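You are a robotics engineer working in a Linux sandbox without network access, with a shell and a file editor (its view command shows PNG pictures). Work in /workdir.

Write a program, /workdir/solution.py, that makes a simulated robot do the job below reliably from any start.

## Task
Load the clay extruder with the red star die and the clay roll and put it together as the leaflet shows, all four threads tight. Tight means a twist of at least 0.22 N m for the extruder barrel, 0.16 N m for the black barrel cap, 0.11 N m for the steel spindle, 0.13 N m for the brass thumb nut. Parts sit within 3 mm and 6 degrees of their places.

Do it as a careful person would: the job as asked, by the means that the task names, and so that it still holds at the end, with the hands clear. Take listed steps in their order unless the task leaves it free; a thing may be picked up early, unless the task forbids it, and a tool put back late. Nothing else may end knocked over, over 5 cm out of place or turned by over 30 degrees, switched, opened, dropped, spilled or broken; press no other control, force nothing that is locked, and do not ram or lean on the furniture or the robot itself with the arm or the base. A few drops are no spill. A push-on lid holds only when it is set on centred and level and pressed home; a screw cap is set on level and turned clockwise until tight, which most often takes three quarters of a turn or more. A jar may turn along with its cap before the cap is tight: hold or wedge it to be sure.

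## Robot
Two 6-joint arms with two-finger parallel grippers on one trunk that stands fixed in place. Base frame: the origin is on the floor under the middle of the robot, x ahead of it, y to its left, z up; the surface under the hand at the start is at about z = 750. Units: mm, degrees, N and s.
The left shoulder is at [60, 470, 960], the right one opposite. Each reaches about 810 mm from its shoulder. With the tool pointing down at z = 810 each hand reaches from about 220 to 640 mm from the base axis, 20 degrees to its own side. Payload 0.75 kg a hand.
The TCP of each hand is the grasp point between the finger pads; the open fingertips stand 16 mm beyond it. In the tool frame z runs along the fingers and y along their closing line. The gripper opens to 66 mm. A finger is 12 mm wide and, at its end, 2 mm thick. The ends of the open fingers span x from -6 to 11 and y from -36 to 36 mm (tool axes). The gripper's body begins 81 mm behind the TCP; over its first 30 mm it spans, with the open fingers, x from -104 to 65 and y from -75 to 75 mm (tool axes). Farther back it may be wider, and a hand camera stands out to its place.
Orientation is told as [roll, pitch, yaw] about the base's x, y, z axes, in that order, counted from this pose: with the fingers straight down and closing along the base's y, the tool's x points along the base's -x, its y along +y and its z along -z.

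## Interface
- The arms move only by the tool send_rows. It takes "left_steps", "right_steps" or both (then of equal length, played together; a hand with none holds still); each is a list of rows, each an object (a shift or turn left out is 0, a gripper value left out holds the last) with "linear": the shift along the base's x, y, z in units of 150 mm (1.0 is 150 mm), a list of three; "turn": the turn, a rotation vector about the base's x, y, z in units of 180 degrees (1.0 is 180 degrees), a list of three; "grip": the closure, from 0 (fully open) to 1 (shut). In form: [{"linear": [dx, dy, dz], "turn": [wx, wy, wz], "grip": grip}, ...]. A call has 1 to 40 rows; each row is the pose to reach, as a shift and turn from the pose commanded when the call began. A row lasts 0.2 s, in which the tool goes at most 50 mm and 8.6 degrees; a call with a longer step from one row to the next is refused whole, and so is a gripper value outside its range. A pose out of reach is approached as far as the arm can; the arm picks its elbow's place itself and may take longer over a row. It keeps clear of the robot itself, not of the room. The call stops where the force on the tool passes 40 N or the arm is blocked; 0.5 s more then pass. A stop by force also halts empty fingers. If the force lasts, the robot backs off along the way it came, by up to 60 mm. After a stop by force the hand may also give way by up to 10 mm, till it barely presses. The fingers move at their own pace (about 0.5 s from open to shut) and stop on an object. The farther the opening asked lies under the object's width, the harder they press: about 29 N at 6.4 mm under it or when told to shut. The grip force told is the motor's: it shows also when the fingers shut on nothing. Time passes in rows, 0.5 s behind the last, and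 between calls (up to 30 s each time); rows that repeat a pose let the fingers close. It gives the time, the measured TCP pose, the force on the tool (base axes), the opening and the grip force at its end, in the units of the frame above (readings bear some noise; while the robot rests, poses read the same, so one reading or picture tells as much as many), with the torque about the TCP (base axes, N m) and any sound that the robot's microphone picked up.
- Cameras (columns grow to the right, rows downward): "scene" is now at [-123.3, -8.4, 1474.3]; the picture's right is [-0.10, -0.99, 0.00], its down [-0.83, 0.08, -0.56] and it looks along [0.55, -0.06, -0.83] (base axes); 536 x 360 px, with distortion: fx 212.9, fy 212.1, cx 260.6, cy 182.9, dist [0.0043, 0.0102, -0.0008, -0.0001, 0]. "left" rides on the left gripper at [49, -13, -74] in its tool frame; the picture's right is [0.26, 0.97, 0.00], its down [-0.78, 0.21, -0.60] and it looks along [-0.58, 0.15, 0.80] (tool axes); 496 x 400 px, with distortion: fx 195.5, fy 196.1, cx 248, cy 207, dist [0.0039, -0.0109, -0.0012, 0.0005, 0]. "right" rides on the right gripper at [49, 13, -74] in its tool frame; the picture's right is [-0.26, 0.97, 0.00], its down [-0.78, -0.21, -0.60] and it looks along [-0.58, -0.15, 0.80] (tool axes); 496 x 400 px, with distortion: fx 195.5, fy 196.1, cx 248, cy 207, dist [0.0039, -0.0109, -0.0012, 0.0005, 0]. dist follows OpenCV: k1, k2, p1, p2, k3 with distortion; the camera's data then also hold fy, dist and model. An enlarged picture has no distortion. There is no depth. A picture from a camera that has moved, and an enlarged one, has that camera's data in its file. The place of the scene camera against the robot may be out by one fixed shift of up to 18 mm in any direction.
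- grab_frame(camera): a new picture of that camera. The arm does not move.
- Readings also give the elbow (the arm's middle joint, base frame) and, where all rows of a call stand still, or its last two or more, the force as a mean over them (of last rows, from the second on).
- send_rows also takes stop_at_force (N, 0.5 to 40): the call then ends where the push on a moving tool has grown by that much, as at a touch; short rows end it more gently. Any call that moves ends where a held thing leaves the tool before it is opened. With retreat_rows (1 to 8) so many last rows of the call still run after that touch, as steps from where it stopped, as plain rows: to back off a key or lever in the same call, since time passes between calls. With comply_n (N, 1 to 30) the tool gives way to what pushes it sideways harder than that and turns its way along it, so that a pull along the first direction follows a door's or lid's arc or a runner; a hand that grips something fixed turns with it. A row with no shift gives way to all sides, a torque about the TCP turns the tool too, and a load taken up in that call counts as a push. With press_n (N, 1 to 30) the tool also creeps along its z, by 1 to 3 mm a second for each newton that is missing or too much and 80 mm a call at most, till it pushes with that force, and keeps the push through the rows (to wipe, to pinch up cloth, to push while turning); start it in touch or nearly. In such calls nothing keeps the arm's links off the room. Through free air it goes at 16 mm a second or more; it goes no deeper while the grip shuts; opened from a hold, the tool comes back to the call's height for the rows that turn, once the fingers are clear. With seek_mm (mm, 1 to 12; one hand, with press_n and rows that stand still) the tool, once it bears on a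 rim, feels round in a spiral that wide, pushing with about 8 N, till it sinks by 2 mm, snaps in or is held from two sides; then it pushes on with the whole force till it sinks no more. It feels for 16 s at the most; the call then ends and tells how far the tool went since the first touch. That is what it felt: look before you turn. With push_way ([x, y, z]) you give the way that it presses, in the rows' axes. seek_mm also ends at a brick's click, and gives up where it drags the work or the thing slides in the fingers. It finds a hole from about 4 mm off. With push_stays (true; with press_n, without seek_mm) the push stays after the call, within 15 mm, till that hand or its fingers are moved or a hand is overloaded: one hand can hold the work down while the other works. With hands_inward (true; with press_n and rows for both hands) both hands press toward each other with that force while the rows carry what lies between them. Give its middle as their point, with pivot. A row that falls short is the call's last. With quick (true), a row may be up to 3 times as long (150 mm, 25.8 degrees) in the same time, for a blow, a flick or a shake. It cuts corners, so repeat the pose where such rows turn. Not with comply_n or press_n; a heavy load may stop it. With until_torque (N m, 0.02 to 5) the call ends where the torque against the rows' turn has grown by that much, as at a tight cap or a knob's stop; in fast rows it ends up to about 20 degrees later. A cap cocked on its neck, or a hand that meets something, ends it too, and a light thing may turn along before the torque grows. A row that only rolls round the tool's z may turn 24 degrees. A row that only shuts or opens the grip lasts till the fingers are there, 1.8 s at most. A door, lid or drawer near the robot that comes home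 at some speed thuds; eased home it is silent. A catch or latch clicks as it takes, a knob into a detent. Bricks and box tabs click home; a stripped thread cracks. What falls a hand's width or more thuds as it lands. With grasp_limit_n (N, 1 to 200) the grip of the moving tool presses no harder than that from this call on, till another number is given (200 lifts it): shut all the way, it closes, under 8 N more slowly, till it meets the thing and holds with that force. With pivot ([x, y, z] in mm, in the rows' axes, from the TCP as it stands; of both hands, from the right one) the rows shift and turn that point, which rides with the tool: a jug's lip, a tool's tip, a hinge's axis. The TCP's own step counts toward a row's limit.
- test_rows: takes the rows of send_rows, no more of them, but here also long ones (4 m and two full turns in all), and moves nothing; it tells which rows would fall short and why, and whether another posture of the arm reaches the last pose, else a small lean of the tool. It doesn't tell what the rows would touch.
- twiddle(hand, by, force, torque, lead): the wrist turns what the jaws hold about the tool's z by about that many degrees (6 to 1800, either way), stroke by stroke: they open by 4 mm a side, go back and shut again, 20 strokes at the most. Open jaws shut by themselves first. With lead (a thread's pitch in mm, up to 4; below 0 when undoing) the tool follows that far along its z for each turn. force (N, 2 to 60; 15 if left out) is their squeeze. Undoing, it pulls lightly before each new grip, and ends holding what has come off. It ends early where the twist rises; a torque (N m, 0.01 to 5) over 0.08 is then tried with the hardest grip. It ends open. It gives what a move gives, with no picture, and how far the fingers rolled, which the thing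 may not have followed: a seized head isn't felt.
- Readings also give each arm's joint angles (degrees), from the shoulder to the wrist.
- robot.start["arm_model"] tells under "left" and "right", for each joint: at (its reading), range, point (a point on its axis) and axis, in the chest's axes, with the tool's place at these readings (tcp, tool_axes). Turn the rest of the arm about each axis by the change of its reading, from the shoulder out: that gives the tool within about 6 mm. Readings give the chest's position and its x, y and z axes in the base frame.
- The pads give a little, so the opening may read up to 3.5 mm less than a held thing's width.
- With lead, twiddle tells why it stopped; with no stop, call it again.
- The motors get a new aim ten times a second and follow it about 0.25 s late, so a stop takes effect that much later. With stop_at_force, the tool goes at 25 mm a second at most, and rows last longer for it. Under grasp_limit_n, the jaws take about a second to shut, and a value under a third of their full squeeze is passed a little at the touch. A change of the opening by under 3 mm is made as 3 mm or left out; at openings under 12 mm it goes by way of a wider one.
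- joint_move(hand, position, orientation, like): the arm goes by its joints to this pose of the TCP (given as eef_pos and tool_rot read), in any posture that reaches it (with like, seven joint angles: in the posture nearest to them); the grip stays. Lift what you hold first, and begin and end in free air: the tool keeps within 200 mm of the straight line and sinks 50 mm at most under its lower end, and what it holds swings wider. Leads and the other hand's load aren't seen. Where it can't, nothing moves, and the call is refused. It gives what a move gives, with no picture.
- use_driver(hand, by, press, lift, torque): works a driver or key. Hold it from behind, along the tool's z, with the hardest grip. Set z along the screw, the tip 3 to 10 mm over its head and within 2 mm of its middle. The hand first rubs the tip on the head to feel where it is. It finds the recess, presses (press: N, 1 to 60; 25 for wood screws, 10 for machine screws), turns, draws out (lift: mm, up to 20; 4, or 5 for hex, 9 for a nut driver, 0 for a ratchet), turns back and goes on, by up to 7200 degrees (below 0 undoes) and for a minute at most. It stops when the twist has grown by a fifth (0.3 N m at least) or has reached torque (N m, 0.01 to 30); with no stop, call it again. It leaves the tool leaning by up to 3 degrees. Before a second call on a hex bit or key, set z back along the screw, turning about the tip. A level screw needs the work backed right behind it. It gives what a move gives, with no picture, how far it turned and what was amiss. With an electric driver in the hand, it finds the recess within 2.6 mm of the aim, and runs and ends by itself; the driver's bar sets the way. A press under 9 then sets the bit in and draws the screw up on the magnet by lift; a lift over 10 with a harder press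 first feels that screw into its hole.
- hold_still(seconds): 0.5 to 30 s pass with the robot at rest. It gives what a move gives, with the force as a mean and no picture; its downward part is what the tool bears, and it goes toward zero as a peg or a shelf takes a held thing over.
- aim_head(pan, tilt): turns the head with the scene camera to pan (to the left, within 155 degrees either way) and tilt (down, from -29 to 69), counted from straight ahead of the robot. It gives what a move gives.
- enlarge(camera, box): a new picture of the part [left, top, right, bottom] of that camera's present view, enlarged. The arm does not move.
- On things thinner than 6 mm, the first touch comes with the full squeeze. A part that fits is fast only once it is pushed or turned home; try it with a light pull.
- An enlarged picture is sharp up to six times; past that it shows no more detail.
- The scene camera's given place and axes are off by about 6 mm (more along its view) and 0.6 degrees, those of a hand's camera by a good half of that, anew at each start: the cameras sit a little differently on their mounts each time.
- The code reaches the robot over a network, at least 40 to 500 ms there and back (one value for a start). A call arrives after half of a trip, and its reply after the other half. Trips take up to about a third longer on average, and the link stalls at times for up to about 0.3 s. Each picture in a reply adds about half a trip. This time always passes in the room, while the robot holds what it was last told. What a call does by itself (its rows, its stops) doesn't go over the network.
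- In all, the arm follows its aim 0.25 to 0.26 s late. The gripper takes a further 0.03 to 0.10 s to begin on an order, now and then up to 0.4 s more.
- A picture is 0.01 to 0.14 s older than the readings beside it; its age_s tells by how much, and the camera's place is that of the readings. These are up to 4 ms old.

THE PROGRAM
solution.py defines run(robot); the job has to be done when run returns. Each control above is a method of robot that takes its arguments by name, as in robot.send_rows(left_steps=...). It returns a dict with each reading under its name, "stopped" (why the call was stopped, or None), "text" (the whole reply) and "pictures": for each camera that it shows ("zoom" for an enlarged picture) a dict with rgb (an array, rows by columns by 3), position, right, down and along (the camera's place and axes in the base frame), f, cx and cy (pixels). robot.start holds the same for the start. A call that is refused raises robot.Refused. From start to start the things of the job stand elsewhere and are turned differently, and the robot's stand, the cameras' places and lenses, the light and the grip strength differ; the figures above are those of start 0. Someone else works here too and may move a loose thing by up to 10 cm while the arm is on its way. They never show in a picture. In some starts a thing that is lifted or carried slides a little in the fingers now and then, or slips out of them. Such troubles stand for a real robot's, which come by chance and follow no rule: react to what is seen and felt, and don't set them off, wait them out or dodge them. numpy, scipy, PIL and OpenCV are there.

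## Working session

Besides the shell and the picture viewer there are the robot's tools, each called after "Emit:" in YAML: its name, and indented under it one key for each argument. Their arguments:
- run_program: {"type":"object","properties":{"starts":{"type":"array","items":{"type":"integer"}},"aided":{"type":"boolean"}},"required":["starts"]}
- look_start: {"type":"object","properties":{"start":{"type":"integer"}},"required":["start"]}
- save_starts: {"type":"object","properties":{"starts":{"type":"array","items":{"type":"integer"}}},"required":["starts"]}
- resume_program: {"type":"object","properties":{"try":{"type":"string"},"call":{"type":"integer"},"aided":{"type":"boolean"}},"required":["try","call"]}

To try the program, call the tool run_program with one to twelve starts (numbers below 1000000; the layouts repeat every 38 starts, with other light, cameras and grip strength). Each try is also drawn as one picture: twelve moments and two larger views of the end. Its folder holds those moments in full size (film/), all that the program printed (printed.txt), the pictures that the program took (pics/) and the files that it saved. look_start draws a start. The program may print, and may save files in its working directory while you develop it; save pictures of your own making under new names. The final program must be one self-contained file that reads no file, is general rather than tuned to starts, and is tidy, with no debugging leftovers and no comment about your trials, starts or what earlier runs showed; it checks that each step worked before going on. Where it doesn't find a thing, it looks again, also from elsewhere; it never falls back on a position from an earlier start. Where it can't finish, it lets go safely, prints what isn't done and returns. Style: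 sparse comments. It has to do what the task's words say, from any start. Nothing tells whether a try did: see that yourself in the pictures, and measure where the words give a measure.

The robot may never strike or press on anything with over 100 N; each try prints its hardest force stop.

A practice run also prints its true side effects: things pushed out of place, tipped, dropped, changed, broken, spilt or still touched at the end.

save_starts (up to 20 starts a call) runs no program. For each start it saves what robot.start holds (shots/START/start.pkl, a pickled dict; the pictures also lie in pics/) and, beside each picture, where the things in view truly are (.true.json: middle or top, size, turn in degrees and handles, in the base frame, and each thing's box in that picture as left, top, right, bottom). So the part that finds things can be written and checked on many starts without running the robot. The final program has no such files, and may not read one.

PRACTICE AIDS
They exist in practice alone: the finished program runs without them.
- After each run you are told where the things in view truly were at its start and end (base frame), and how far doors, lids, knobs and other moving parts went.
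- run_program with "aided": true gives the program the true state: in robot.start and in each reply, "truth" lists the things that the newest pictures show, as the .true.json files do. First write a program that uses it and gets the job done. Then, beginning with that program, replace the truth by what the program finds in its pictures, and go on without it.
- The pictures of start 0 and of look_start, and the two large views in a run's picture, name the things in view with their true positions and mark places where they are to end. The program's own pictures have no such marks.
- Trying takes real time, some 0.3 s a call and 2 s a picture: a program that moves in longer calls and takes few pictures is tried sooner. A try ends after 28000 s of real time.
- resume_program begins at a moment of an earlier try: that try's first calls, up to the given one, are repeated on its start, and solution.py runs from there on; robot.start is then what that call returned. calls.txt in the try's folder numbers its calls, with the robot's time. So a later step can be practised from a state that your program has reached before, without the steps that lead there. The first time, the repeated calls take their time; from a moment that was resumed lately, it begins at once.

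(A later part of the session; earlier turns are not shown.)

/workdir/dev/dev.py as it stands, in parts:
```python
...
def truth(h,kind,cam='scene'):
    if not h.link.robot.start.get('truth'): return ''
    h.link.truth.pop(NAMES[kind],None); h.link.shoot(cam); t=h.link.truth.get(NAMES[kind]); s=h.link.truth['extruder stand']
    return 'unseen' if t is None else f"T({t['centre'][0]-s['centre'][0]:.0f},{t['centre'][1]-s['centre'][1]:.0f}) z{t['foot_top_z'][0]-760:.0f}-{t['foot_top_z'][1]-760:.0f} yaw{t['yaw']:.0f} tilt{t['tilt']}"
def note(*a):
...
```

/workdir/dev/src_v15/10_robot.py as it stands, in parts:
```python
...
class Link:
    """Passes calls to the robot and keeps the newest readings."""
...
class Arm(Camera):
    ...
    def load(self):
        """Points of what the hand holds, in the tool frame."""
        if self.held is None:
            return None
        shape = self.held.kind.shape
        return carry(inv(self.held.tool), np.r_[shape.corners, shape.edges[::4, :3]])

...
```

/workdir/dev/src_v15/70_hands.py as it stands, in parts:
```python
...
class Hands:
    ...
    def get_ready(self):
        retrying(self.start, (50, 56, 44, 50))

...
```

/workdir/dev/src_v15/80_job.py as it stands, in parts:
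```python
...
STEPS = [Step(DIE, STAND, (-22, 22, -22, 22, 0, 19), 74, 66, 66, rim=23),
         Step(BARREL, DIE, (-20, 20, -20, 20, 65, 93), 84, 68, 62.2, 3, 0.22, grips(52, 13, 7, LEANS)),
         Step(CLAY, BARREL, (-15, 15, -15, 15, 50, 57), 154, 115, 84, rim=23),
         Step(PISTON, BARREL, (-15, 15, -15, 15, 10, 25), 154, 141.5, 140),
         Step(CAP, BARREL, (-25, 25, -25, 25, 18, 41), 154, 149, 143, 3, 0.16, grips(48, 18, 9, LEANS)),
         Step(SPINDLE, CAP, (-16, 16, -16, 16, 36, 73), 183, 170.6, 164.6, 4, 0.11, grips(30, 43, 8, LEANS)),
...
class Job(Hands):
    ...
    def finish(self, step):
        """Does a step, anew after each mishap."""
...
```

View /tmp/m1.png

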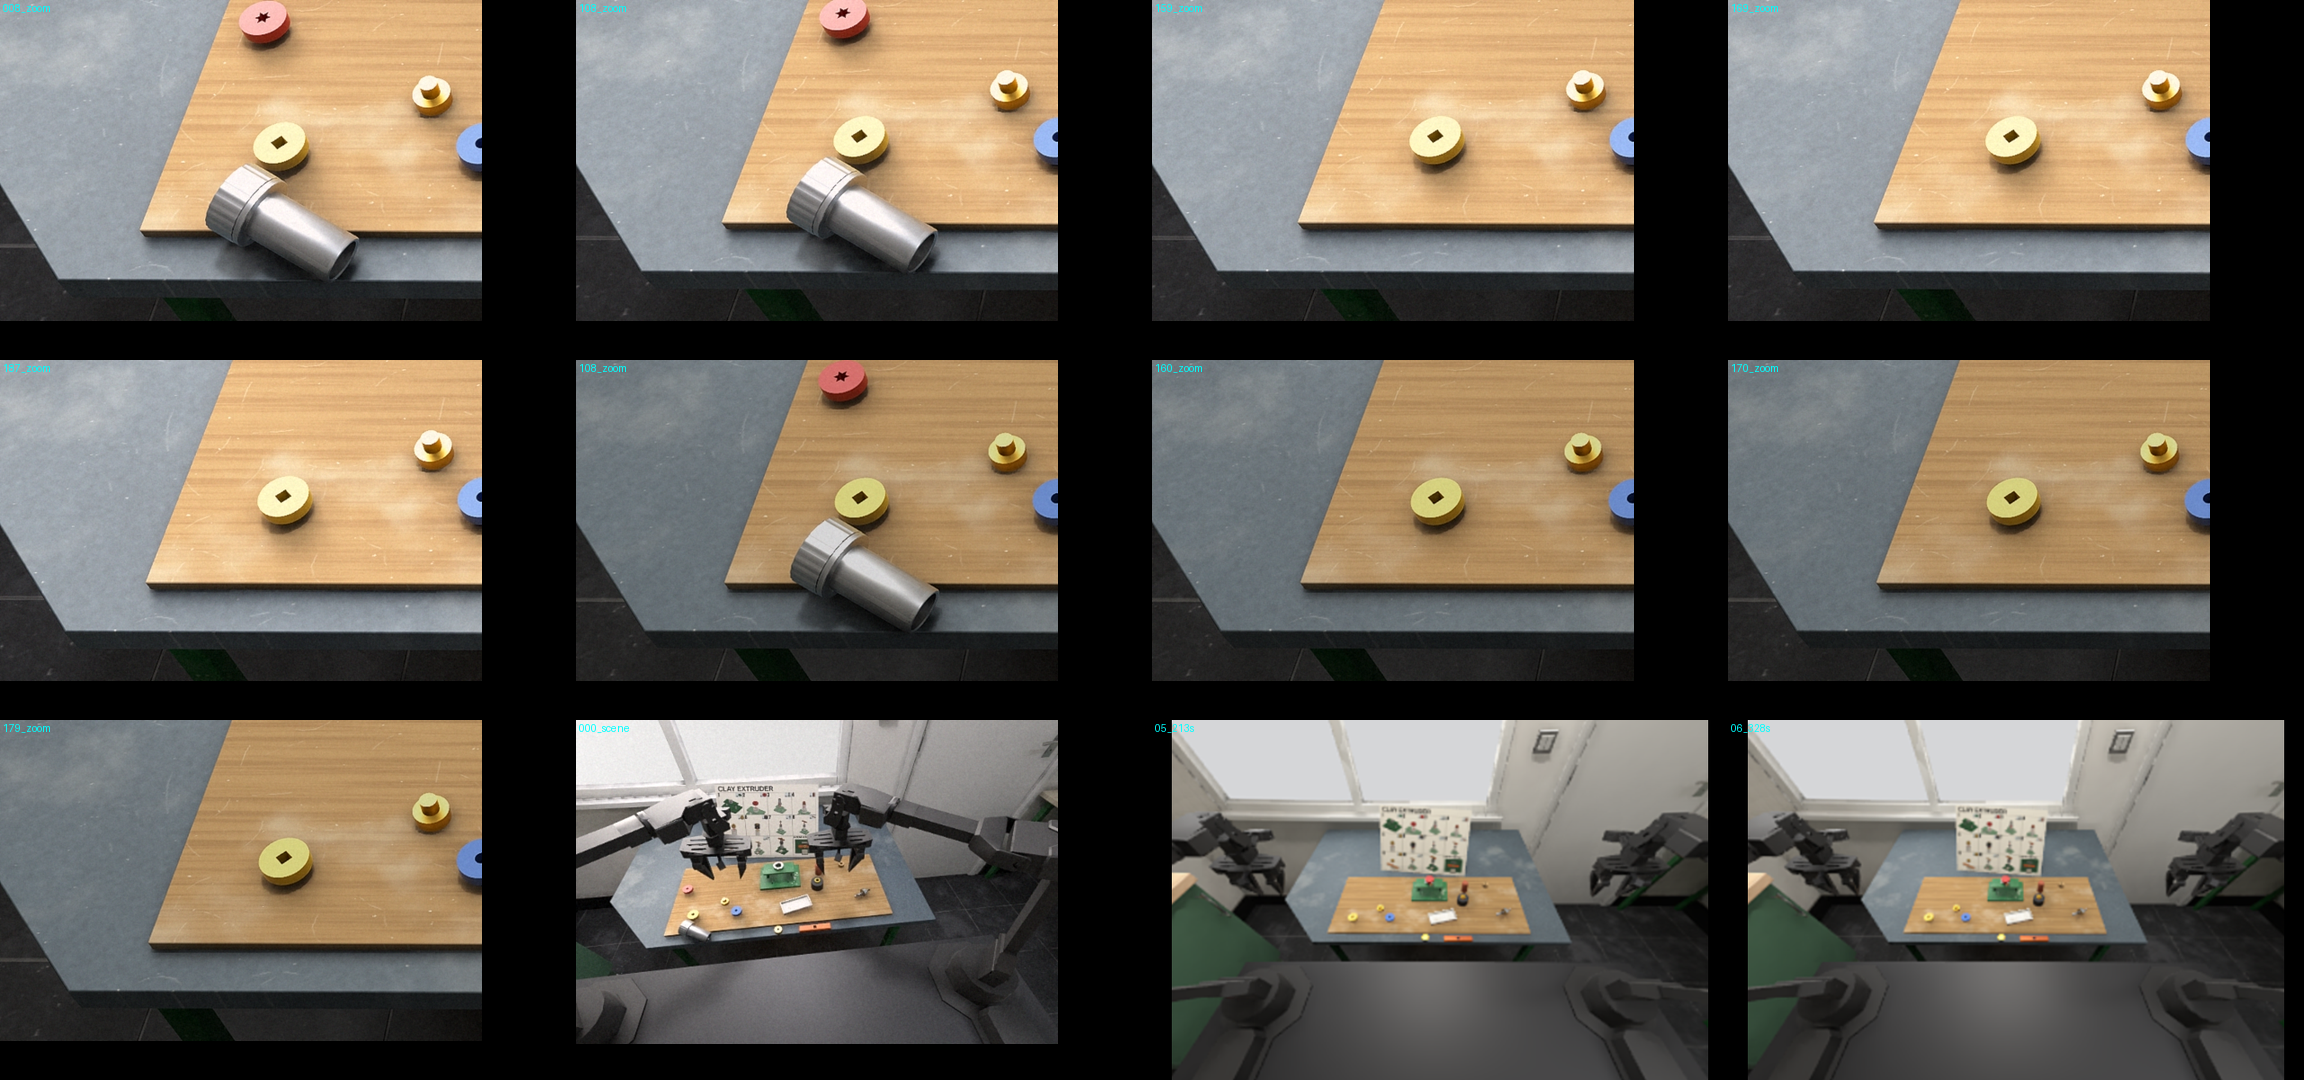

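```bash
cd /workdir/dev; sed -n 330,700p src/80_job.py
```

```text
    def draw_out(self, arm, way):
        for T in way[:-1][1::-1]:
            arm.line(T, 8)
            if norm((T - arm.tool)[:3, 3]) > 14:
                self.abandon(arm, "does not come out again")

    def push_slide(self, arm, way):
        """Takes the slide in just over the rails, sets it down and pushes it to the stop midway between them."""
        stand, foot = self.room.places[STAND], inv(arm.held.tool)[:3, 3]
        aside, onward = stand[:3, 0], stand[:3, 1]
        for number, T in enumerate(way[1:4]):
            arm.line(T, 7)
            if norm((T - arm.tool)[:2, 3]) > 10:
                self.draw_out(arm, way)
                raise Trouble("the slide catches on its way in")
            if number < 2:
                arm.settle(T, 1.8, foot, 0.5)
        lift = way[3][2, 3] - way[4][2, 3]
        tool = self.insert(arm, nudged(way[3], -lift * UP), lift - 3.5)
        self.let_settle(arm)
        reached = steer = 0.0
        for pushed in range(0, 38, 4):
            shares = np.r_[np.linspace(0, 1, 9)[1:], 1]
            sways = steer + 1.5 * np.sin(2 * np.pi * shares) * (pushed < 8)
            arm.trace([nudged(tool, (pushed + 4 * share) * onward + sway * aside - 2 * UP)
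                       for share, sway in zip(shares, sways)])
            before, reached = reached, (arm.tool - tool)[:3, 3] @ onward
            steer = np.clip(steer - 0.9 * (inv(stand) @ arm.carried)[0, 3], -3.5, 3.5)
            note("slide", pushed + 4, reached, (inv(self.room.places[STAND]) @ arm.carried)[:3, 3], arm.reading("force"), truth(self, SLIDE))
            if pushed and reached < before + 1.5 and (reached < pushed - 9 or norm(arm.reading("force")) > 24):
                break
        arm.trace(2 * [nudged(tool, (reached + 5.5) * onward + steer * aside - UP)])
        return way[-1]

    def is_in(self, arm, step, goal, depth):
        """Whether the part in the fingers has gone far enough to be let go."""
        if not arm.held.fits(arm.width):
            self.abandon(arm, "has slid in the fingers")
        if step.kind is not SLIDE:
            self.measure_hold(arm, 0.22 if step.kind is PISTON else 0.1)
        off = inv(goal) @ arm.carried
        tilt = angle_between(off[:3, 2], UP)
        note("rest", off[:3, 3], tilt, truth(self, step.kind))
        if step.kind is SLIDE and abs(off[0, 3]) > 10:
            return False
        return off[2, 3] < np.clip(0.48 * depth, 3.5, 6) and tilt < 11

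    def put_in(self, arm, step):
        kind = step.kind
        for _ in range(3):
            way, depth = self.bring(arm, step), step.entry - step.rest
            fingers = carry(arm.held.tool, hand_points(arm.width)[0])
            short = depth - fingers[norm(fingers[:, :2]) < step.rim, 2].min(initial=depth)
            note("short", short)
            if kind is SLIDE:
                tool = self.push_slide(arm, way)
            else:
                tool = self.insert(arm, shift(z=short) @ way[-1], depth - short)
                arm.relax()
            goal = tool @ inv(arm.held.tool)
            if self.is_in(arm, step, goal, depth - short):
                break
            self.draw_out(arm, way)
        else:
            raise Trouble(f"the {kind.name} does not go in")
        width, middle = arm.width + 9 if kind is PISTON else arm.held.opening, carry(arm.carried, kind.shape.middle)
        arm.held = None
        self.count_in(step, goal)
        if step.turns:
            self.room.places[kind] = goal
            self.start_thread(arm, middle)
        elif kind is SLIDE:
            arm.grip(width)
        self.let_go(arm, width)

    # ------------------------------------------------------------ screwing

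    def swing_path(self, arm, q, tool, start, end, centre=None):
        """Postures for the tool turned about the assembly's axis, as far as the arm can follow."""
        path = []
        for T in self.turned(tool, np.linspace(start, end, int(abs(end - start) / 7.6) + 2)[1:], centre):
            last, q = q, arm.posture_near(T, q)
            if not (np.isfinite(awkwardness(q)) and np.abs(q - last).max() < 30):
                break
            path.append(q)
        return path or [arm.joints]

    def start_thread(self, arm, centre):
        """Turns the part a little in the grip that brought it, as far as there is room."""
        before = arm.tool
        path = [arm.joints] + self.swing_path(arm, arm.joints, shift(z=-2) @ before, 0, -75, centre)
        gaps = self.room.arm_gaps(arm, path, arm.width + 16, self.room.obstacles(arm, self.built))
        arm.follow(path[:np.r_[gaps < min(gaps[0] - 1, 4), True].argmax()])
        self.to_turn += turn_between(before, arm.tool)[2]

    def thread_height(self, step):
        return step.seat + (step.rest - step.seat) * max(self.to_turn, 0) / (360 * step.turns)

    def turns_due(self, step, span, slip):
        """Long strokes while the thread is known to run free, then short ones till the twist is felt."""
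        while self.signs < (1 if step.slips else 3):
            if self.to_turn < -500:
                self.to_turn = 0.0
                raise Trouble(f"the {step.kind.name} does not get tight")
            yield min(self.to_turn - 20, span) if self.to_turn > 40 and self.felt[-1] < step.torque else 10.0
            self.signs += self.signs_of_twist(step) if self.to_turn < -25 else 0
        while self.slips < step.slips:
            self.slips += 1
            yield min(span, slip)

    def screw(self, step):
        kind, stance = step.kind, self.strokes(step)
        arm, grip, span = stance.arm, stance.grip, 5.0 * (len(stance.tools) - 1)
        self.tried.append((arm, grip))
        self.make_way(arm)
        arm.grip(grip.opening)
        start = inv(self.goal(kind, step.seat)) @ stance.tools[0]
        self.room.places[kind] = self.goal(kind, self.thread_height(step))
        self.find_axis(arm, kind, stance.joints[0])
        tool = self.room.places[kind] @ start
        self.go(arm, arm.line_path(raised_by(tool, 20, 40), stance.joints[0], 99)[-1])
        arm.line(raised_by(tool, 3, 3), 8)
        arm.settle(tool, 2.0, upright=0.6)
        angle, lift, felt, free = 0.0, 0.0, self.felt, 3 * [arm.IDLE_TORQUE]
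        for turn in self.turns_due(step, span, min(25 + 0.4 * abs(grip.pitch), 42)):
            path = []
            if angle == 0 or angle + turn > span or self.slips:
                tool = self.goal(kind, self.thread_height(step) + lift) @ start
                path = self.swing_path(arm, arm.joints, tool, -angle, 0)
                path, angle = [grip.opening] + path + path[-1:] + [0], 0.0
            q = path[-2] if path else arm.joints
            turning = self.swing_path(arm, q, shift(z=-1.5) @ tool, -angle, -angle - turn)
            arm.follow(path + turning + 2 * turning[-1:])
            if not grip.fits(arm.width):
                raise Trouble(f"the {kind.name} is not between the fingers")
            angle, self.to_turn = angle + turn, self.to_turn - turn
            off = (arm.tool - self.turned(self.goal(kind, self.thread_height(step)) @ start, -angle))[:3, 3]
            if path:
                lift = np.clip(lift - 0.4 * off[2], -5, 5)
            if turn > 40 and self.to_turn > 0:  # fingers that grip short of the axis push the stand on
                closing = arm.tool[:3, 1]
                self.move_assembly(shift(*max(off @ closing - 2, 0) * closing[:2]))
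            if self.to_turn < -25 and norm(off[:2]) > (6 if self.slips else 10):
                break  # so tight that the stand goes along
            torque = arm.reading("ft_torque")[2]
            felt.append(torque - np.median(free))
            if felt[-1] < 0.4 * step.torque + 0.03 and self.to_turn > 0:
                free.append(torque)
            note("stroke", self.to_turn, arm.width, torque, felt[-1], off, truth(self, kind, arm.name) if self.to_turn < 25 else "")
        note("free", np.median(free))
        arm.grip(grip.opening)
        self.let_go(arm, grip.opening)
        self.to_turn, self.room.places[kind] = 0.0, self.goal(kind, step.seat)
        if kind is SPINDLE:
            self.find_axis(arm, kind, arm.joints)
            self.find_square(arm)

    def signs_of_twist(self, step):
        """3 if the last torques plainly show a tight thread, 1 if they point to it. They ebb before they are read."""
        needed, felt = step.torque, self.felt
        if felt[-1] > 2 * needed + 0.15:
            return 3
        return int((len(felt) > 5 and np.mean(felt[-4:]) > needed + 0.04)
                   or (len(felt) > 12 and np.mean(felt[-10:]) > 0.6 * needed and max(felt[-10:]) > needed + 0.03)
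                   or (self.to_turn < -300 and np.mean(felt[-25:]) > 0.35 * needed))

    def finish(self, step):
        """Does a step, anew after each mishap."""
        def attempt(again):
            if again:
                self.free_hands()
                self.take_stock(step)
            if step.kind not in self.built:
                self.put_in(self.fetch(step), step)
            if step.turns:
                self.screw(step)
            self.inspect(step)

        self.tried, self.blanks = [], []
        retrying(attempt, range(9))


def run(robot):
    job, to_do = Job(robot), list(STEPS)
    try:
        job.get_ready()
        while to_do:
            job.finish(to_do[0])
            del to_do[0]
        if job.unseen:
            print(f"All steps were made, but not seen in place: {', '.join(kind.name for kind in job.unseen)}.")
        else:
            print("The extruder is loaded and put together.")
    except Trouble as trouble:
        print(f"Stopped, because {trouble}. Not done: {', '.join(step.kind.name for step in to_do)}.")
    if job.room is not None:
        with contextlib.suppress(Trouble):
            job.free_hands()
```

```bash
cd /workdir/dev; cat hooks.py dev.py t15.py | head -150; cat build.py; cat > /workdir/solution.py <<'E'
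def run(robot):
    robot.aim_head(pan=10, tilt=55)
    for k in range(24):
        r = robot.grab_frame(camera="scene")
        b = [t for t in r["truth"] if "barrel" in t["name"] and "cap" not in t["name"]]
        print(round(r["time_s"]), [{k: v for k, v in t.items() if k in ("middle", "turn", "turned", "size")} for t in b] if k else b)
        robot.hold_still(seconds=12)
E
```

```text
import pickle, time, os
np.set_printoptions(precision=2,suppress=True,linewidth=200)
_LOG=open('log.txt','w')
def log(*a):
    print(*[round(x,2) if isinstance(x,float) else x for x in a],file=_LOG,flush=True)
_call=Link.call
def _c(self,name,**k):
    self.count=getattr(self,'count',0)+1
    r=_call(self,name,**k)
    if 'truth' in r:
        self.truth=getattr(self,'truth',{t['name']:t for t in self.robot.start.get('truth',[])}); self.truth.update({t['name']:t for t in r['truth']})
    if r.get('stopped') or name in('twiddle',): log('   #',self.count,name,'stopped:',r.get('stopped'))
    extra=[l for l in r['text'].split('\n') if not l.startswith(('left_','right_','chest','head','time_s','taken')) and 'times;' not in l and 'stops so far' not in l and not l.startswith('stopped') and 'joints allow' not in l]
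    if extra: log('   #',self.count,name,extra)
    return r
Link.call=_c
def _gs(self):
    d=dict(self.__dict__); d.pop('robot'); d['state']={k:v for k,v in d['state'].items() if k!='pictures'}; return d
Link.__getstate__=_gs
class _P(pickle.Pickler):
    def persistent_id(self,o):
        if isinstance(o,(Kind,Solid)): return next((n for n,v in globals().items() if v is o and n.isupper()),None)
        return o.__name__ if isinstance(o,type) and globals().get(o.__name__) is o else None
    def reducer_override(self,o):
        t=type(o)
        if not isinstance(o,(type,tuple)) and globals().get(t.__name__) is t and t.__module__==__name__:
            st=o.__getstate__(); return (object.__new__,(t,),st)
        return NotImplemented
def dump(o,n):
    with open(n,'wb') as f: _P(f).dump(o)
def load(n):
    u=type('U',(pickle.Unpickler,),{'persistent_load':lambda s,i:globals()[i]})(open(n,'rb')); return u.load()
def resume(robot,f):
    st=load(f); link=st[0]; link.robot=robot; link.state.update(robot.start); link.count=getattr(link,'count',0)
    return st
def truth_pose(link,board,name):
    b=link.truth['extruder ware board']; t=link.truth[name]
    W=board.frame@inv(pose([b['centre'][0],b['centre'][1],760],(0,0,b['yaw']+90)))
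    return W@pose(t['centre'],(0,0,t['yaw']))
def overlay(view,items,scale=1,screens=()):
    im=cv2.resize(view.rgb,None,fx=scale,fy=scale,interpolation=cv2.INTER_CUBIC)
    for k,(shape,T) in enumerate(items):
        uv=drawn(shape,T,view,screens)[1]
        for p in (uv+.5)*scale-.5: cv2.circle(im,(int(p[0]*16),int(p[1]*16)),18,[(0,255,255),(255,0,255),(0,255,0)][k%3],-1,cv2.LINE_AA,4)
    return im
NAMES={STAND:'extruder stand',DIE:'red star die',BARREL:'extruder barrel',CLAY:'red clay roll',PISTON:'brass piston',CAP:'black barrel cap',SPINDLE:'steel spindle',HANDLE:'orange handle bar',NUT:'brass thumb nut',SLIDE:'white catch slide',BLUE_DIE:'blue round die',YELLOW_DIE:'yellow square die'}
JOB=[None]; PICS=[0]; _SV=[]
def true_place(link,board,kind):
    t=link.truth[NAMES[kind]]; T=truth_pose(link,board,NAMES[kind])
    if kind is SLIDE: T=T@spin(2,90)
    tilt=t.get('tilt',0)
    if tilt>60: T=T@spin(1,-tilt if kind is SPINDLE else tilt)
    return T@pose(-kind.shape.middle)
def truth(h,kind,cam='scene'):
    if not h.link.robot.start.get('truth'): return ''
    h.link.truth.pop(NAMES[kind],None); h.link.shoot(cam); t=h.link.truth.get(NAMES[kind]); s=h.link.truth['extruder stand']
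    return 'unseen' if t is None else f"T({t['centre'][0]-s['centre'][0]:.0f},{t['centre'][1]-s['centre'][1]:.0f}) z{t['foot_top_z'][0]-760:.0f}-{t['foot_top_z'][1]-760:.0f} yaw{t['yaw']:.0f} tilt{t['tilt']}"
def note(*a):
    h=JOB[0]
    if a[0]=='survey':
        k,sc,T=a[1:]; d=''
        if T is not None and NAMES[k] in getattr(h.link,'truth',{}):
            e=norm((carry(T,k.shape.middle)-carry(true_place(h.link,h.board,k),k.shape.middle))); d=f'[{e:.0f}]' if e>4 else ''
        _SV.append(f"{k.name.split()[-1][:3]}{sc:.2f}{d}"); return
    if _SV: log('survey',*_SV); _SV.clear()
    log(f"{getattr(h.link,'count',0)}|{h.link.state['time_s']:.0f}" if h else '',*[x.name if isinstance(x,Kind) else x for x in a])
def snap(view,items,tag,screens=()):
    cv2.imwrite(f'v{PICS[0]:03d}_{tag}.jpg',overlay(view,items,screens=screens)[...,::-1]); PICS[0]+=1
import sys
_look,_find=Hands.look,Look.find
def _l(self,camera,kind,*a,**k):
    L=_look(self,camera,kind,*a,**k); L.kind=kind; L.n=PICS[0]; PICS[0]+=1; L.by=sys._getframe(1).f_code.co_name; L.finds=[]
    v=copy.copy(L.view); L.plain=v
    if L.by in('find_square','seen_in_place'): cv2.imwrite(f'v{L.n:03d}_{kind.name.split()[-1]}.jpg',v.rgb[...,::-1]); dump((v,L.screens,kind,L.by,L.across,L.axes,[],dict(self.room.places)),f'v{L.n:03d}.pkl')
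    L.places=dict(self.room.places)
    return L
def _fi(L,shape,guesses,span,spread):
    s,T=_find(L,shape,guesses,span,spread)
    if hasattr(L,'n'):
        kind=next(k for k in (L.kind,*NAMES) if k.shape is shape)
        note('look',f'v{L.n}',kind,round(s,2),*(['wide'] if len(guesses)>20 else [turn_between(guesses[0],T).round(1)]),(carry(T,shape.middle)-carry(guesses[0],shape.middle)).round(1))
        L.finds.append((kind,np.array(guesses[:40]),span,spread,s,T))
        best=max(L.finds,key=lambda f:f[4])
        cv2.imwrite(f'v{L.n:03d}_{L.kind.name.split()[-1]}.jpg',overlay(L.view,[(best[0].shape,best[5])],screens=L.screens)[...,::-1])
        dump((L.plain,L.screens,L.kind,L.by,L.across,L.axes,L.finds,L.places),f'v{L.n:03d}.pkl')
    return s,T
Hands.look,Look.find=_l,_fi
_Sinit=Survey.__init__
def _si(self,room,view,wood):
    _Sinit(self,room,view,wood); cv2.imwrite(f'v{PICS[0]:03d}_survey.jpg',view.rgb[...,::-1]); dump((copy.copy(view).__dict__.__class__({k:v for k,v in view.__dict__.items() if k not in('shading','fields')}),wood,room.frame,list(room.fixed),dict(room.places),list(JOB[0].built) if JOB[0] else [],getattr(JOB[0].link,'truth',None) if JOB[0] else None),f's{PICS[0]:03d}.pkl'); PICS[0]+=1
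Survey.__init__=_si
def save(h,name): dump((h.link,h),name+'.pkl'); note('SAVED',name)
def cont(robot,f):
    h=resume(robot,'/workdir/runs/'+f+'.pkl')[1]; JOB[0]=h; return h
import traceback
_note=note
def note(*a):
    if a[0]=='TROUBLE': a=a+('/'.join(f"{f.name}" for f in traceback.extract_tb(a[1].__traceback__)[2:]),type(a[1]).__name__)
    _note(*a)
_init,_finish,_ready=Job.__init__,Job.finish,Job.get_ready
def _i(self,robot): JOB[0]=self; _init(self,robot)
def _f(self,step):
    note('absent',step.kind,self.seen_in_place(step)[0])
    _finish(self,step); save(self,step.kind.name.split()[-1])
def _g(self): _ready(self); save(self,'start')
Job.__init__,Job.finish,Job.get_ready=_i,_f,_g
_run=run
def run(robot):
    _run(robot); h=JOB[0]; note('END',*[truth(h,s.kind) for s in STEPS])
import sys,glob,os,re
d=os.path.dirname(os.path.abspath(__file__))
src=''.join(open(f).read() for f in sorted(glob.glob(d+'/src/*.py')))
if sys.argv[1:]==['--final']:
    src=re.sub(r'(?m)^ *note\(.*\n','',src); assert 'note(' not in src and 'truth' not in src
else:
    src+=''.join('\n'+open(d+'/'+f).read() for f in sys.argv[1:])
compile(src,'solution.py','exec')
open(d+'/../solution.py','w').write(src)
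```

Emit:
run_program:
  starts: [35]
  aided: true

```text
start 35: the program crashed; ended at 2 s after 2 calls; force stops 0; side effects: none; picture: runs/062_start35/film.png
truly, at the start (base frame, mm): extruder stand middle [550.0, 30.0, 797.0], turned -90.0 degrees; red star die middle [519.0, 386.0, 769.0], turned -176.0 degrees; red clay roll middle [556.0, -128.0, 788.0], turned -97.0 degrees; brass piston middle [447.0, 238.0, 772.0], turned -140.0 degrees; orange handle bar middle [306.0, -83.0, 756.0], turned -90.0 degrees; white catch slide middle [403.0, -25.0, 768.0], turned -166.0 degrees; extruder barrel middle [321.0, 314.0, 780.0], turned -117.0 degrees; black barrel cap middle [487.0, -114.0, 780.0], turned -117.0 degrees; steel spindle middle [424.0, -279.0, 775.0], turned 24.0 degrees; brass thumb nut middle [310.0, 44.0, 756.0], turned -131.0 degrees; blue round die middle [395.0, 190.0, 769.0], turned -90.0 degrees; yellow square die middle [395.0, 340.0, 769.0], turned -90.0 degrees; extruder ware board middle [490.0, 30.0, 763.0], turned -90.0 degrees
truly, at the end (base frame, mm): extruder stand middle [550.0, 30.0, 797.0], turned -90.0 degrees; red star die middle [519.0, 386.0, 769.0], turned -176.0 degrees; red clay roll middle [556.0, -128.0, 788.0], turned -97.0 degrees; brass piston middle [447.0, 238.0, 772.0], turned -140.0 degrees; orange handle bar middle [306.0, -83.0, 756.0], turned -90.0 degrees; white catch slide middle [403.0, -25.0, 768.0], turned -166.0 degrees; extruder barrel middle [321.0, 314.0, 780.0], turned -117.0 degrees; black barrel cap middle [487.0, -114.0, 780.0], turned -117.0 degrees; steel spindle middle [424.0, -279.0, 775.0], turned 24.0 degrees; brass thumb nut middle [310.0, 44.0,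 756.0], turned -131.0 degrees; blue round die middle [395.0, 190.0, 769.0], turned -90.0 degrees; yellow square die middle [395.0, 340.0, 769.0], turned -90.0 degrees; extruder ware board middle [490.0, 30.0, 763.0], turned -90.0 degrees
Traceback (most recent call last):
  File "solution.py", line 6, in run
    print(round(r["time_s"]), [{k: v for k, v in t.items() if k in ("middle", "turn", "turned", "size")} for t in b] if k else b)
                ~^^^^^^^^^^
KeyError: 'time_s'
```

```bash
cat > /workdir/solution.py <<'E'
def run(robot):
    t = robot.aim_head(pan=10, tilt=55)["time_s"]
    for k in range(24):
        r = robot.grab_frame(camera="scene")
        b = [t for t in r["truth"] if "barrel" in t["name"] and "cap" not in t["name"]]
        print(round(t), [[t[k] for k in ("centre", "yaw", "tilt", "foot_top_z")] for t in b] if k else b)
        t = robot.hold_still(seconds=12)["time_s"]
E
```

```text
(no output)
```

Emit:
run_program:
  starts: [35]
  aided: true

```text
start 35: the program ran to its end; ended at 312 s after 49 calls; force stops 0; side effects: none; picture: runs/063_start35/film.png
truly, at the start (base frame, mm): extruder stand middle [550.0, 30.0, 797.0], turned -90.0 degrees; red star die middle [519.0, 386.0, 769.0], turned -176.0 degrees; red clay roll middle [556.0, -128.0, 788.0], turned -97.0 degrees; brass piston middle [447.0, 238.0, 772.0], turned -140.0 degrees; orange handle bar middle [306.0, -83.0, 756.0], turned -90.0 degrees; white catch slide middle [403.0, -25.0, 768.0], turned -166.0 degrees; extruder barrel middle [321.0, 314.0, 780.0], turned -117.0 degrees; black barrel cap middle [487.0, -114.0, 780.0], turned -117.0 degrees; steel spindle middle [424.0, -279.0, 775.0], turned 24.0 degrees; brass thumb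 nut middle [310.0, 44.0, 756.0], turned -131.0 degrees; blue round die middle [395.0, 190.0, 769.0], turned -90.0 degrees; yellow square die middle [395.0, 340.0, 769.0], turned -90.0 degrees; extruder ware board middle [490.0, 30.0, 763.0], turned -90.0 degrees
truly, at the end (base frame, mm): extruder stand middle [550.0, 30.0, 797.0], turned -90.0 degrees; red star die middle [519.0, 386.0, 769.0], turned -176.0 degrees; red clay roll middle [556.0, -128.0, 788.0], turned -97.0 degrees; brass piston middle [447.0, 238.0, 772.0], turned -140.0 degrees; orange handle bar middle [306.0, -83.0, 756.0], turned -90.0 degrees; white catch slide middle [403.0, -25.0, 768.0], turned -166.0 degrees; extruder barrel middle [321.0, 314.0, 780.0], turned -117.0 degrees; black barrel cap middle [487.0, -114.0, 780.0], turned -117.0 degrees; steel spindle middle [424.0, -279.0, 775.0], turned 24.0 degrees; brass thumb nut middle [310.0, 44.0, 756.0], turned -131.0 degrees; blue round die middle [395.0, 190.0, 769.0], turned -90.0 degrees; yellow square die middle [395.0, 340.0, 769.0], turned -90.0 degrees; extruder ware board middle [490.0, 30.0, 763.0], turned -90.0 degrees
1 [{'name': 'extruder barrel', 'centre': [321.0, 314.0, 780.0], 'size': [52.0, 52.0, 92.0], 'yaw': -117.0, 'tilt': 106, 'foot_top_z': [742.0, 817.0]}]
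14 [[[321.0, 314.0, 780.0], -117.0, 106, [742.0, 817.0]]]
27 [[[321.0, 314.0, 780.0], -117.0, 106, [742.0, 817.0]]]
40 [[[321.0, 314.0, 780.0], -117.0, 106, [742.0, 817.0]]]
53 [[[321.0, 314.0, 780.0], -117.0, 106, [742.0, 817.0]]]
66 [[[321.0, 314.0, 780.0], -117.0, 106, [742.0, 817.0]]]
79 [[[321.0, 314.0, 780.0], -117.0, 106, [742.0, 817.0]]]
92 [[[321.0, 314.0, 780.0], -117.0, 106, [742.0, 817.0]]]
105 [[[321.0, 314.0, 780.0], -117.0, 106, [742.0, 817.0]]]
118 [[[321.0, 314.0, 780.0], -117.0, 106, [742.0, 817.0]]]
131 [[[321.0, 314.0, 780.0], -117.0, 106, [742.0, 817.0]]]
144 [[[321.0, 314.0, 780.0], -117.0, 106, [742.0, 817.0]]]
157 [[[321.0, 314.0, 780.0], -117.0, 106, [742.0, 817.0]]]
170 [[[321.0, 314.0, 780.0], -117.0, 106, [742.0, 817.0]]]
182 [[[321.0, 314.0, 780.0], -117.0, 106, [742.0, 817.0]]]
196 [[[321.0, 314.0, 780.0], -117.0, 106, [742.0, 817.0]]]
208 [[[321.0, 314.0, 780.0], -117.0, 106, [742.0, 817.0]]]
221 [[[321.0, 314.0, 780.0], -117.0, 106, [742.0, 817.0]]]
234 [[[321.0, 314.0, 780.0], -117.0, 106, [742.0, 817.0]]]
247 [[[321.0, 314.0, 780.0], -117.0, 106, [742.0, 817.0]]]
260 [[[321.0, 314.0, 780.0], -117.0, 106, [742.0, 817.0]]]
273 [[[321.0, 314.0, 780.0], -117.0, 106, [742.0, 817.0]]]
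286 [[[321.0, 314.0, 780.0], -117.0, 106, [742.0, 817.0]]]
299 [[[321.0, 314.0, 780.0], -117.0, 106, [742.0, 817.0]]]
```

```bash
cd /workdir/dev; cat > t20.py <<'E'
_c2=Link.call
def _c3(self,name,**k):
    r=_c2(self,name,**k)
    if name in('joint_move','send_rows') and getattr(self,'watch',0):
        self.truth.pop('extruder barrel',None); _c2(self,'grab_frame',camera='scene'); t=self.truth.get('extruder barrel')
        note('W',name,r['left_eef_pos'],r['left_joint angles'],r['left_elbow'],t and (t['centre'],t['yaw'],t['tilt']))
    return r
Link.call=_c3
def run(robot):
    job=Job(robot); job.get_ready(); job.link.watch=1
    job.finish(STEPS[0])
E
python3 build.py hooks.py dev.py t20.py
```

```text
(no output)
```

Emit:
run_program:
  starts: [35]
  aided: true

```text
start 35: the program crashed; ended at 8 s after 12 calls; force stops 0; side effects: none; picture: runs/064_start35/film.png
truly, at the start (base frame, mm): extruder stand middle [550.0, 30.0, 797.0], turned -90.0 degrees; red star die middle [519.0, 386.0, 769.0], turned -176.0 degrees; red clay roll middle [556.0, -128.0, 788.0], turned -97.0 degrees; brass piston middle [447.0, 238.0, 772.0], turned -140.0 degrees; orange handle bar middle [306.0, -83.0, 756.0], turned -90.0 degrees; white catch slide middle [403.0, -25.0, 768.0], turned -166.0 degrees; extruder barrel middle [321.0, 314.0, 780.0], turned -117.0 degrees; black barrel cap middle [487.0, -114.0, 780.0], turned -117.0 degrees; steel spindle middle [424.0, -279.0, 775.0], turned 24.0 degrees; brass thumb nut middle [310.0, 44.0, 756.0], turned -131.0 degrees; blue round die middle [395.0, 190.0, 769.0], turned -90.0 degrees; yellow square die middle [395.0, 340.0, 769.0], turned -90.0 degrees; extruder ware board middle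 [490.0, 30.0, 763.0], turned -90.0 degrees
truly, at the end (base frame, mm): extruder stand middle [550.0, 30.0, 797.0], turned -90.0 degrees; red star die middle [519.0, 386.0, 769.0], turned -176.0 degrees; red clay roll middle [556.0, -128.0, 788.0], turned -97.0 degrees; brass piston middle [447.0, 238.0, 772.0], turned -140.0 degrees; orange handle bar middle [306.0, -83.0, 756.0], turned -90.0 degrees; white catch slide middle [403.0, -25.0, 768.0], turned -166.0 degrees; extruder barrel middle [321.0, 314.0, 780.0], turned -117.0 degrees; black barrel cap middle [487.0, -114.0, 780.0], turned -117.0 degrees; steel spindle middle [424.0, -279.0, 775.0], turned 24.0 degrees; brass thumb nut middle [310.0, 44.0, 756.0], turned -131.0 degrees; yellow square die middle [395.0, 340.0, 769.0], turned -90.0 degrees; blue round die middle [395.0, 190.0, 769.0], turned -90.0 degrees
Traceback (most recent call last):
  File "solution.py", line 2533, in run
    job=Job(robot); job.get_ready(); job.link.watch=1
                    ~~~~~~~~~~~~~^^
  File "solution.py", line 1485, in get_ready
    retrying(self.start, (50, 56, 44, 50))
    ~~~~~~~~^^^^^^^^^^^^^^^^^^^^^^^^^^^^^^
  File "solution.py", line 28, in retrying
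    return action(argument)
  File "solution.py", line 1497, in start
    self.survey(self.board.tiles)
    ~~~~~~~~~~~^^^^^^^^^^^^^^^^^^
  File "solution.py", line 1548, in survey
    note("survey", STAND, score, stand)
    ~~~~^^^^^^^^^^^^^^^^^^^^^^^^^^^^^^^
  File "solution.py", line 2490, in note
    if T is not None and NAMES[k] in getattr(h.link,'truth',{}):
                                             ^^^^^^
AttributeError: 'NoneType' object has no attribute 'link'
```

```bash
cd /workdir/runs/064_start35; grep -v "cal \|settle" log.txt | cut -c1-230
```

```text
(no output)
```

```bash
cd /workdir/dev; sed -i 's/job=Job(robot); job.get_ready()/job=JOB[0]=Job(robot); job.get_ready()/' t20.py; python3 build.py hooks.py dev.py t20.py
```

```text
(no output)
```

Emit:
run_program:
  starts: [35]
  aided: true

```text
start 35: the program ran to its end; ended at 231 s after 192 calls; force stops 0; side effects: ex barrel on the floor; picture: runs/065_start35/film.png
truly, at the start (base frame, mm): extruder stand middle [550.0, 30.0, 797.0], turned -90.0 degrees; red star die middle [519.0, 386.0, 769.0], turned -176.0 degrees; red clay roll middle [556.0, -128.0, 788.0], turned -97.0 degrees; brass piston middle [447.0, 238.0, 772.0], turned -140.0 degrees; orange handle bar middle [306.0, -83.0, 756.0], turned -90.0 degrees; white catch slide middle [403.0, -25.0, 768.0], turned -166.0 degrees; extruder barrel middle [321.0, 314.0, 780.0], turned -117.0 degrees; black barrel cap middle [487.0, -114.0, 780.0], turned -117.0 degrees; steel spindle middle [424.0, -279.0, 775.0], turned 24.0 degrees; brass thumb nut middle [310.0, 44.0, 756.0], turned -131.0 degrees; blue round die middle [395.0, 190.0, 769.0], turned -90.0 degrees; yellow square die middle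 [395.0, 340.0, 769.0], turned -90.0 degrees; extruder ware board middle [490.0, 30.0, 763.0], turned -90.0 degrees
truly, at the end (base frame, mm): extruder stand middle [550.0, 30.0, 797.0], turned -90.0 degrees; red star die middle [550.0, 31.0, 835.0], turned -48.0 degrees; red clay roll middle [556.0, -128.0, 788.0], turned -97.0 degrees; brass piston middle [447.0, 238.0, 772.0], turned -140.0 degrees; orange handle bar middle [306.0, -83.0, 756.0], turned -90.0 degrees; white catch slide middle [403.0, -25.0, 768.0], turned -166.0 degrees; extruder barrel middle [556.0, 220.0, 23.0], turned -109.0 degrees; black barrel cap middle [487.0, -114.0, 780.0], turned -117.0 degrees; steel spindle middle [424.0, -279.0, 775.0], turned 24.0 degrees; brass thumb nut middle [310.0, 44.0, 756.0], turned -131.0 degrees; yellow square die middle [395.0, 340.0, 769.0], turned -90.0 degrees; blue round die middle [395.0, 190.0, 769.0], turned -90.0 degrees
Setback: the red star die is not where it was.
```

```bash
cd /workdir/runs/065_start35; grep -v "cal \|settle" log.txt | cut -c1-230
```

```text
survey sta0.91
12|5 stop 0.34658727
survey die1.00 rol0.98 die0.91 pis0.81 cap0.77 bar0.75 spi0.69 sli0.68 nut0.68 bar0.67 die0.49
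survey sta0.88 die1.25 rol1.23 die1.18 pis1.05 cap1.05 spi0.96 nut0.93 sli0.93 bar0.91 die0.89 bar0.89
94|133 plan red star die 4.82 2.95 left -28 [-4.13  0.   26.75] None
96|138 W send_rows [297.4, 465.7, 1039.9] [-2.2, -23.0, 0.0, 116.9, 3.8, 86.1, -1.2] [-2.9, 468.0, 1259.0] ([321.0, 314.0, 780.0], -117.0, 106)
98|141 W joint_move [534.1, 407.2, 847.8] [-3.3, 41.3, 0.0, 73.5, 27.2, 81.1, -129.1] [302.0, 484.1, 1145.9] ([320.0, 314.0, 780.0], -117.0, 106)
100|142 look v2 red star die 0.01 [-0. -0. -0.] [0.5 0.  0. ]
100|142 look v2 red star die 0.14 wide [0.2 7.6 4.2]
100|142 look v2 red star die 0.14 wide [1.  7.  2.2]
100|142 TROUBLE the red star die is not where it was
102|146 W send_rows [535.1, 407.6, 847.8] [-3.4, 41.4, 0.0, 73.4, 27.3, 80.9, -129.2] [303.1, 484.2, 1146.0] ([320.0, 314.0, 780.0], -118.0, 106)
104|147 W send_rows [534.4, 407.8, 847.8] [-3.4, 41.4, 0.0, 73.3, 27.2, 81.1, -129.2] [303.1, 484.2, 1146.0] ([320.0, 314.0, 780.0], -118.0, 106)
106|150 W send_rows [544.4, 426.3, 909.9] [-5.3, 39.0, 0.0, 65.0, 26.2, 91.3, -127.1] [294.0, 492.0, 1155.1] ([320.0, 314.0, 780.0], -118.0, 106)
108|152 W joint_move [299.5, 465.4, 1040.2] [-2.0, -22.5, 0.0, 116.4, 3.7, 86.3, -1.3] [-0.0, 467.8, 1260.2] ([320.0, 314.0, 780.0], -118.0, 106)
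survey sta0.90 rol1.23 die1.15 pis1.06 cap1.04 bar1.03 die1.00 sli0.93 nut0.93 spi0.93 bar0.87 die0.46 sta0.89 rol1.25 die1.25 die1.17 cap1.04 pis1.04 spi0.96 nut0.93 sli0.93 bar0.90 die0.87 bar0.85
124|152 plan red star die 5.62 3.91 left 28 [ 6.2   0.   25.65] None
126|164 W send_rows [299.0, 465.1, 1040.2] [-1.9, -22.8, 0.0, 116.6, 3.6, 86.0, -1.3] [-1.1, 468.0, 1260.0] ([320.0, 314.0, 780.0], -118.0, 106)
128|166 W joint_move [492.0, 300.1, 842.8] [18.8, 50.2, 0.0, 56.8, 6.4, 100.6, 4.7] [313.9, 384.0, 1106.1] ([320.0, 314.0, 780.0], -118.0, 106)
130|168 look v5 red star die 1.0 [0. 0. 0.] [0.1 0.4 0.2]
132|169 W send_rows [474.1, 303.7, 806.9] [19.0, 49.3, 0.0, 65.9, 6.4, 92.4, 4.6] [311.9, 383.0, 1111.0] ([320.0, 314.0, 780.0], -118.0, 106)
134|171 W send_rows [473.1, 303.7, 800.6] [19.0, 49.2, 0.0, 67.2, 6.5, 90.5, 4.5] [311.1, 383.0, 1111.0] ([320.0, 314.0, 780.0], -118.0, 106)
136|172 W send_rows [473.3, 303.6, 790.3] [19.0, 51.0, 0.0, 66.2, 6.5, 90.6, 4.6] [316.0, 382.0, 1103.0] ([320.0, 314.0, 780.0], -118.0, 106)
138|174 W send_rows [474.2, 303.8, 788.2] [19.0, 51.0, 0.0, 66.4, 6.4, 89.9, 4.5] [316.0, 382.0, 1103.0] ([320.0, 314.0, 780.0], -118.0, 106)
140|175 W send_rows [473.7, 304.1, 788.3] [19.0, 51.0, 0.0, 66.5, 6.4, 90.1, 4.5] [316.0, 382.0, 1103.0] ([320.0, 314.0, 780.0], -118.0, 106)
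142|177 W send_rows [473.8, 304.1, 788.5] [19.0, 51.0, 0.0, 66.5, 6.4, 90.1, 4.5] [316.0, 382.0, 1103.0] ([320.0, 314.0, 780.0], -118.0, 106)
142|177 shut 35.6 20.2
144|180 W send_rows [474.4, 304.1, 838.5] [19.0, 46.4, 0.0, 65.0, 6.4, 96.2, 4.8] [304.0, 386.0, 1124.1] ([320.0, 314.0, 780.0], -118.0, 106)
144|180 lift 0.73
147|182 look v6 red star die 1.0 [ 0.1 -0.3 -0. ] [0.4 0.1 0.5]
149|184 W joint_move [552.0, 44.1, 893.7] [41.4, 50.0, 0.0, 46.3, -2.0, 58.8, 11.7] [261.1, 293.2, 1107.1] ([320.0, 314.0, 780.0], -118.0, 106)
151|186 look v7 stand 0.8 [ 0. -0.  0.] [-0.5  0.5  0.2]
151|186 placing 1.73 [ 39.21  51.58  51.89  12.49  51.03 152.85]
154|188 W joint_move [549.6, 42.4, 876.8] [39.3, 51.1, 0.0, 47.4, 7.0, 57.3, 82.0] [270.0, 298.1, 1101.9] ([320.0, 314.0, 780.0], -118.0, 106)
156|190 W joint_move [551.3, 41.6, 882.3] [37.2, 50.0, 0.0, 49.7, 15.5, 54.9, 152.6] [272.9, 308.0, 1107.2] ([320.0, 314.0, 780.0], -118.0, 106)
159|193 look v8 red star die 1.0 [0.1 0.4 0. ] [-0.   0.1  0.7]
159|193 short 0.0
161|194 W send_rows [551.0, 41.8, 872.3] [37.3, 50.1, 0.0, 51.4, 15.7, 52.7, 152.6] [274.0, 307.0, 1107.0] ([320.0, 314.0, 780.0], -118.0, 106)
163|196 W send_rows [550.2, 41.4, 866.8] [37.4, 50.6, 0.0, 51.5, 15.6, 52.5, 152.6] [274.0, 305.9, 1104.0] ([320.0, 314.0, 780.0], -118.0, 106)
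165|197 W send_rows [551.2, 40.8, 866.9] [37.4, 50.6, 0.0, 51.5, 15.6, 52.2, 152.6] [274.0, 305.9, 1104.0] ([320.0, 314.0, 780.0], -118.0, 106)
165|197 over [ 0.06 -0.04 11.6 ] [0.13 0.18 0.13]
167|199 W send_rows [550.1, 41.3, 859.7] [37.5, 50.6, 0.0, 53.0, 15.9, 50.5, 152.0] [274.0, 305.9, 1104.0] ([320.0, 314.0, 780.0], -118.0, 106)
167|199 down 0 [-1.11  0.28  4.45] [ 0.03 -0.05  0.01] [-3.8  2.5  2.5]
169|200 W send_rows [550.7, 40.7, 856.0] [37.5, 51.0, 0.0, 53.0, 16.0, 50.1, 151.8] [275.0, 305.0, 1102.0] ([251.0, 324.0, 650.0], 71.0, 133)
169|200 down 0 [-0.57 -0.36  0.74] [ 0.02 -0.05 -0.  ] [-6.1  5.4  5.1]
   # 170 send_rows ['heard: thud, thud']
171|202 W send_rows [550.4, 41.2, 857.0] [37.5, 51.0, 0.0, 52.7, 15.9, 50.6, 151.8] [275.0, 305.0, 1102.0] ([556.0, 220.0, 24.0], -110.0, 97)
173|203 look v9 red star die 1.0 [0.4 0.7 0. ] [-0.1 -0.   0.2]
174|203 rest [0.78 0.77 1.92] 0.98 T(0,1) z67-85 yaw-48 tilt1
176|205 W send_rows [550.4, 41.1, 857.4] [37.5, 51.0, 0.0, 52.6, 15.8, 50.7, 151.8] [275.0, 305.0, 1102.0] ([556.0, 220.0, 23.0], -109.0, 97)
178|206 W send_rows [549.2, 41.0, 857.5] [37.5, 51.0, 0.0, 52.6, 16.0, 51.0, 151.8] [275.0, 305.0, 1102.0] ([556.0, 220.0, 23.0], -109.0, 97)
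180|209 W send_rows [536.8, 57.3, 917.4] [36.8, 42.6, 0.0, 56.6, 15.8, 55.5, 151.9] [258.1, 322.1, 1139.9] ([556.0, 220.0, 23.0], -109.0, 97)
182|212 W joint_move [299.8, 464.5, 1040.9] [-1.7, -22.6, 0.0, 116.3, 3.6, 86.2, -0.6] [-0.1, 468.0, 1260.0] ([556.0, 220.0, 23.0], -109.0, 97)
survey sta0.90 rol1.25 die1.23 pis1.05 cap1.02 bar1.00 spi0.94 sli0.94 nut0.93 die0.43
191|212 look v11 red star die 1.0 [ 0.  -0.2 -0. ] [-0.1  0.6 -0.3]
192|212 inspect red star die 1.0 [-0.59 -0.06 -0.26] -150.0 T(0,1) z66-84 yaw-48 tilt0
```

```bash
cd /workdir; ls shots | tr '\n' ' '; python3 - <<'E'
import json,glob,re,numpy as np
seen={}
for f in glob.glob('shots/*/pics/*scene.true.json'):
    s=int(f.split('/')[1]); seen[s%38]=f
print(sorted(seen))
for l,f in sorted(seen.items()):
    d=json.load(open(f)); d=d if isinstance(d,list) else d.get('things',d)
    T={t['name']:t for t in d}
    b=T['extruder ware board']['centre']
    print(l,[(n.split()[-1],round(t['centre'][0]-b[0]),round(t['centre'][1]-b[1]),t['centre'][2],t['yaw'],t['tilt']) for n,t in T.items() if 'leaf' not in n and (t['centre'][0]-b[0]<-135 or t['centre'][0]-b[0]>140)])
E
```

```text
0 1 10 11 12 13 14 15 16 17 18 19 2 3 4 5 6 7 8 9 [0, 1, 2, 3, 4, 5, 6, 7, 8, 9, 10, 11, 12, 13, 14, 15, 16, 17, 18, 19]
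0 [('die', -172, 79, 760.0, 124.0, 6), ('piston', -173, 292, 767.0, -178.0, 27), ('spindle', -141, -278, 775.0, 30.0, 90)]
1 [('die', -171, 252, 760.0, 125.0, 6), ('nut', -154, -111, 766.0, 54.0, 0)]
2 [('spindle', -151, -111, 775.0, 139.0, 90), ('nut', -170, 60, 762.0, 107.0, 30)]
3 [('cap', -156, -91, 780.0, -122.0, 0)]
4 [('piston', -171, 209, 767.0, -92.0, 33)]
5 [('piston', -178, 268, 762.0, -83.0, 0), ('slide', -149, -186, 768.0, 176.0, 0)]
6 [('spindle', -142, -298, 775.0, -19.0, 90), ('nut', 158, -261, 766.0, -148.0, 0)]
7 []
8 [('cap', -173, -266, 777.0, 119.0, 19), ('nut', -170, -174, 762.0, -53.0, 28)]
9 [('cap', -152, -278, 780.0, -152.0, 0)]
10 [('piston', -173, 152, 767.0, -166.0, 28), ('bar', -138, -271, 766.0, 43.0, 0)]
11 [('roll', -154, -69, 788.0, 94.0, 0)]
12 [('roll', -156, 94, 788.0, 44.0, 0), ('bar', -150, -126, 766.0, 117.0, 0)]
13 [('spindle', 144, -318, 775.0, -19.0, 90)]
14 [('slide', -146, -12, 768.0, 14.0, 0)]
15 [('piston', -179, 276, 762.0, 28.0, 0), ('bar', -137, -219, 766.0, -113.0, 0), ('nut', -179, -82, 756.0, 106.0, 0)]
16 [('die', -174, 221, 760.0, 138.0, 5), ('spindle', 186, -297, 765.0, 105.0, 90), ('nut', -172, -32, 762.0, -91.0, 26)]
17 []
18 [('cap', 193, -282, 770.0, -156.0, 0), ('spindle', -146, -262, 775.0, -4.0, 90)]
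19 [('piston', -179, 142, 762.0, 169.0, 0), ('spindle', -181, -234, 765.0, -103.0, 90)]
```

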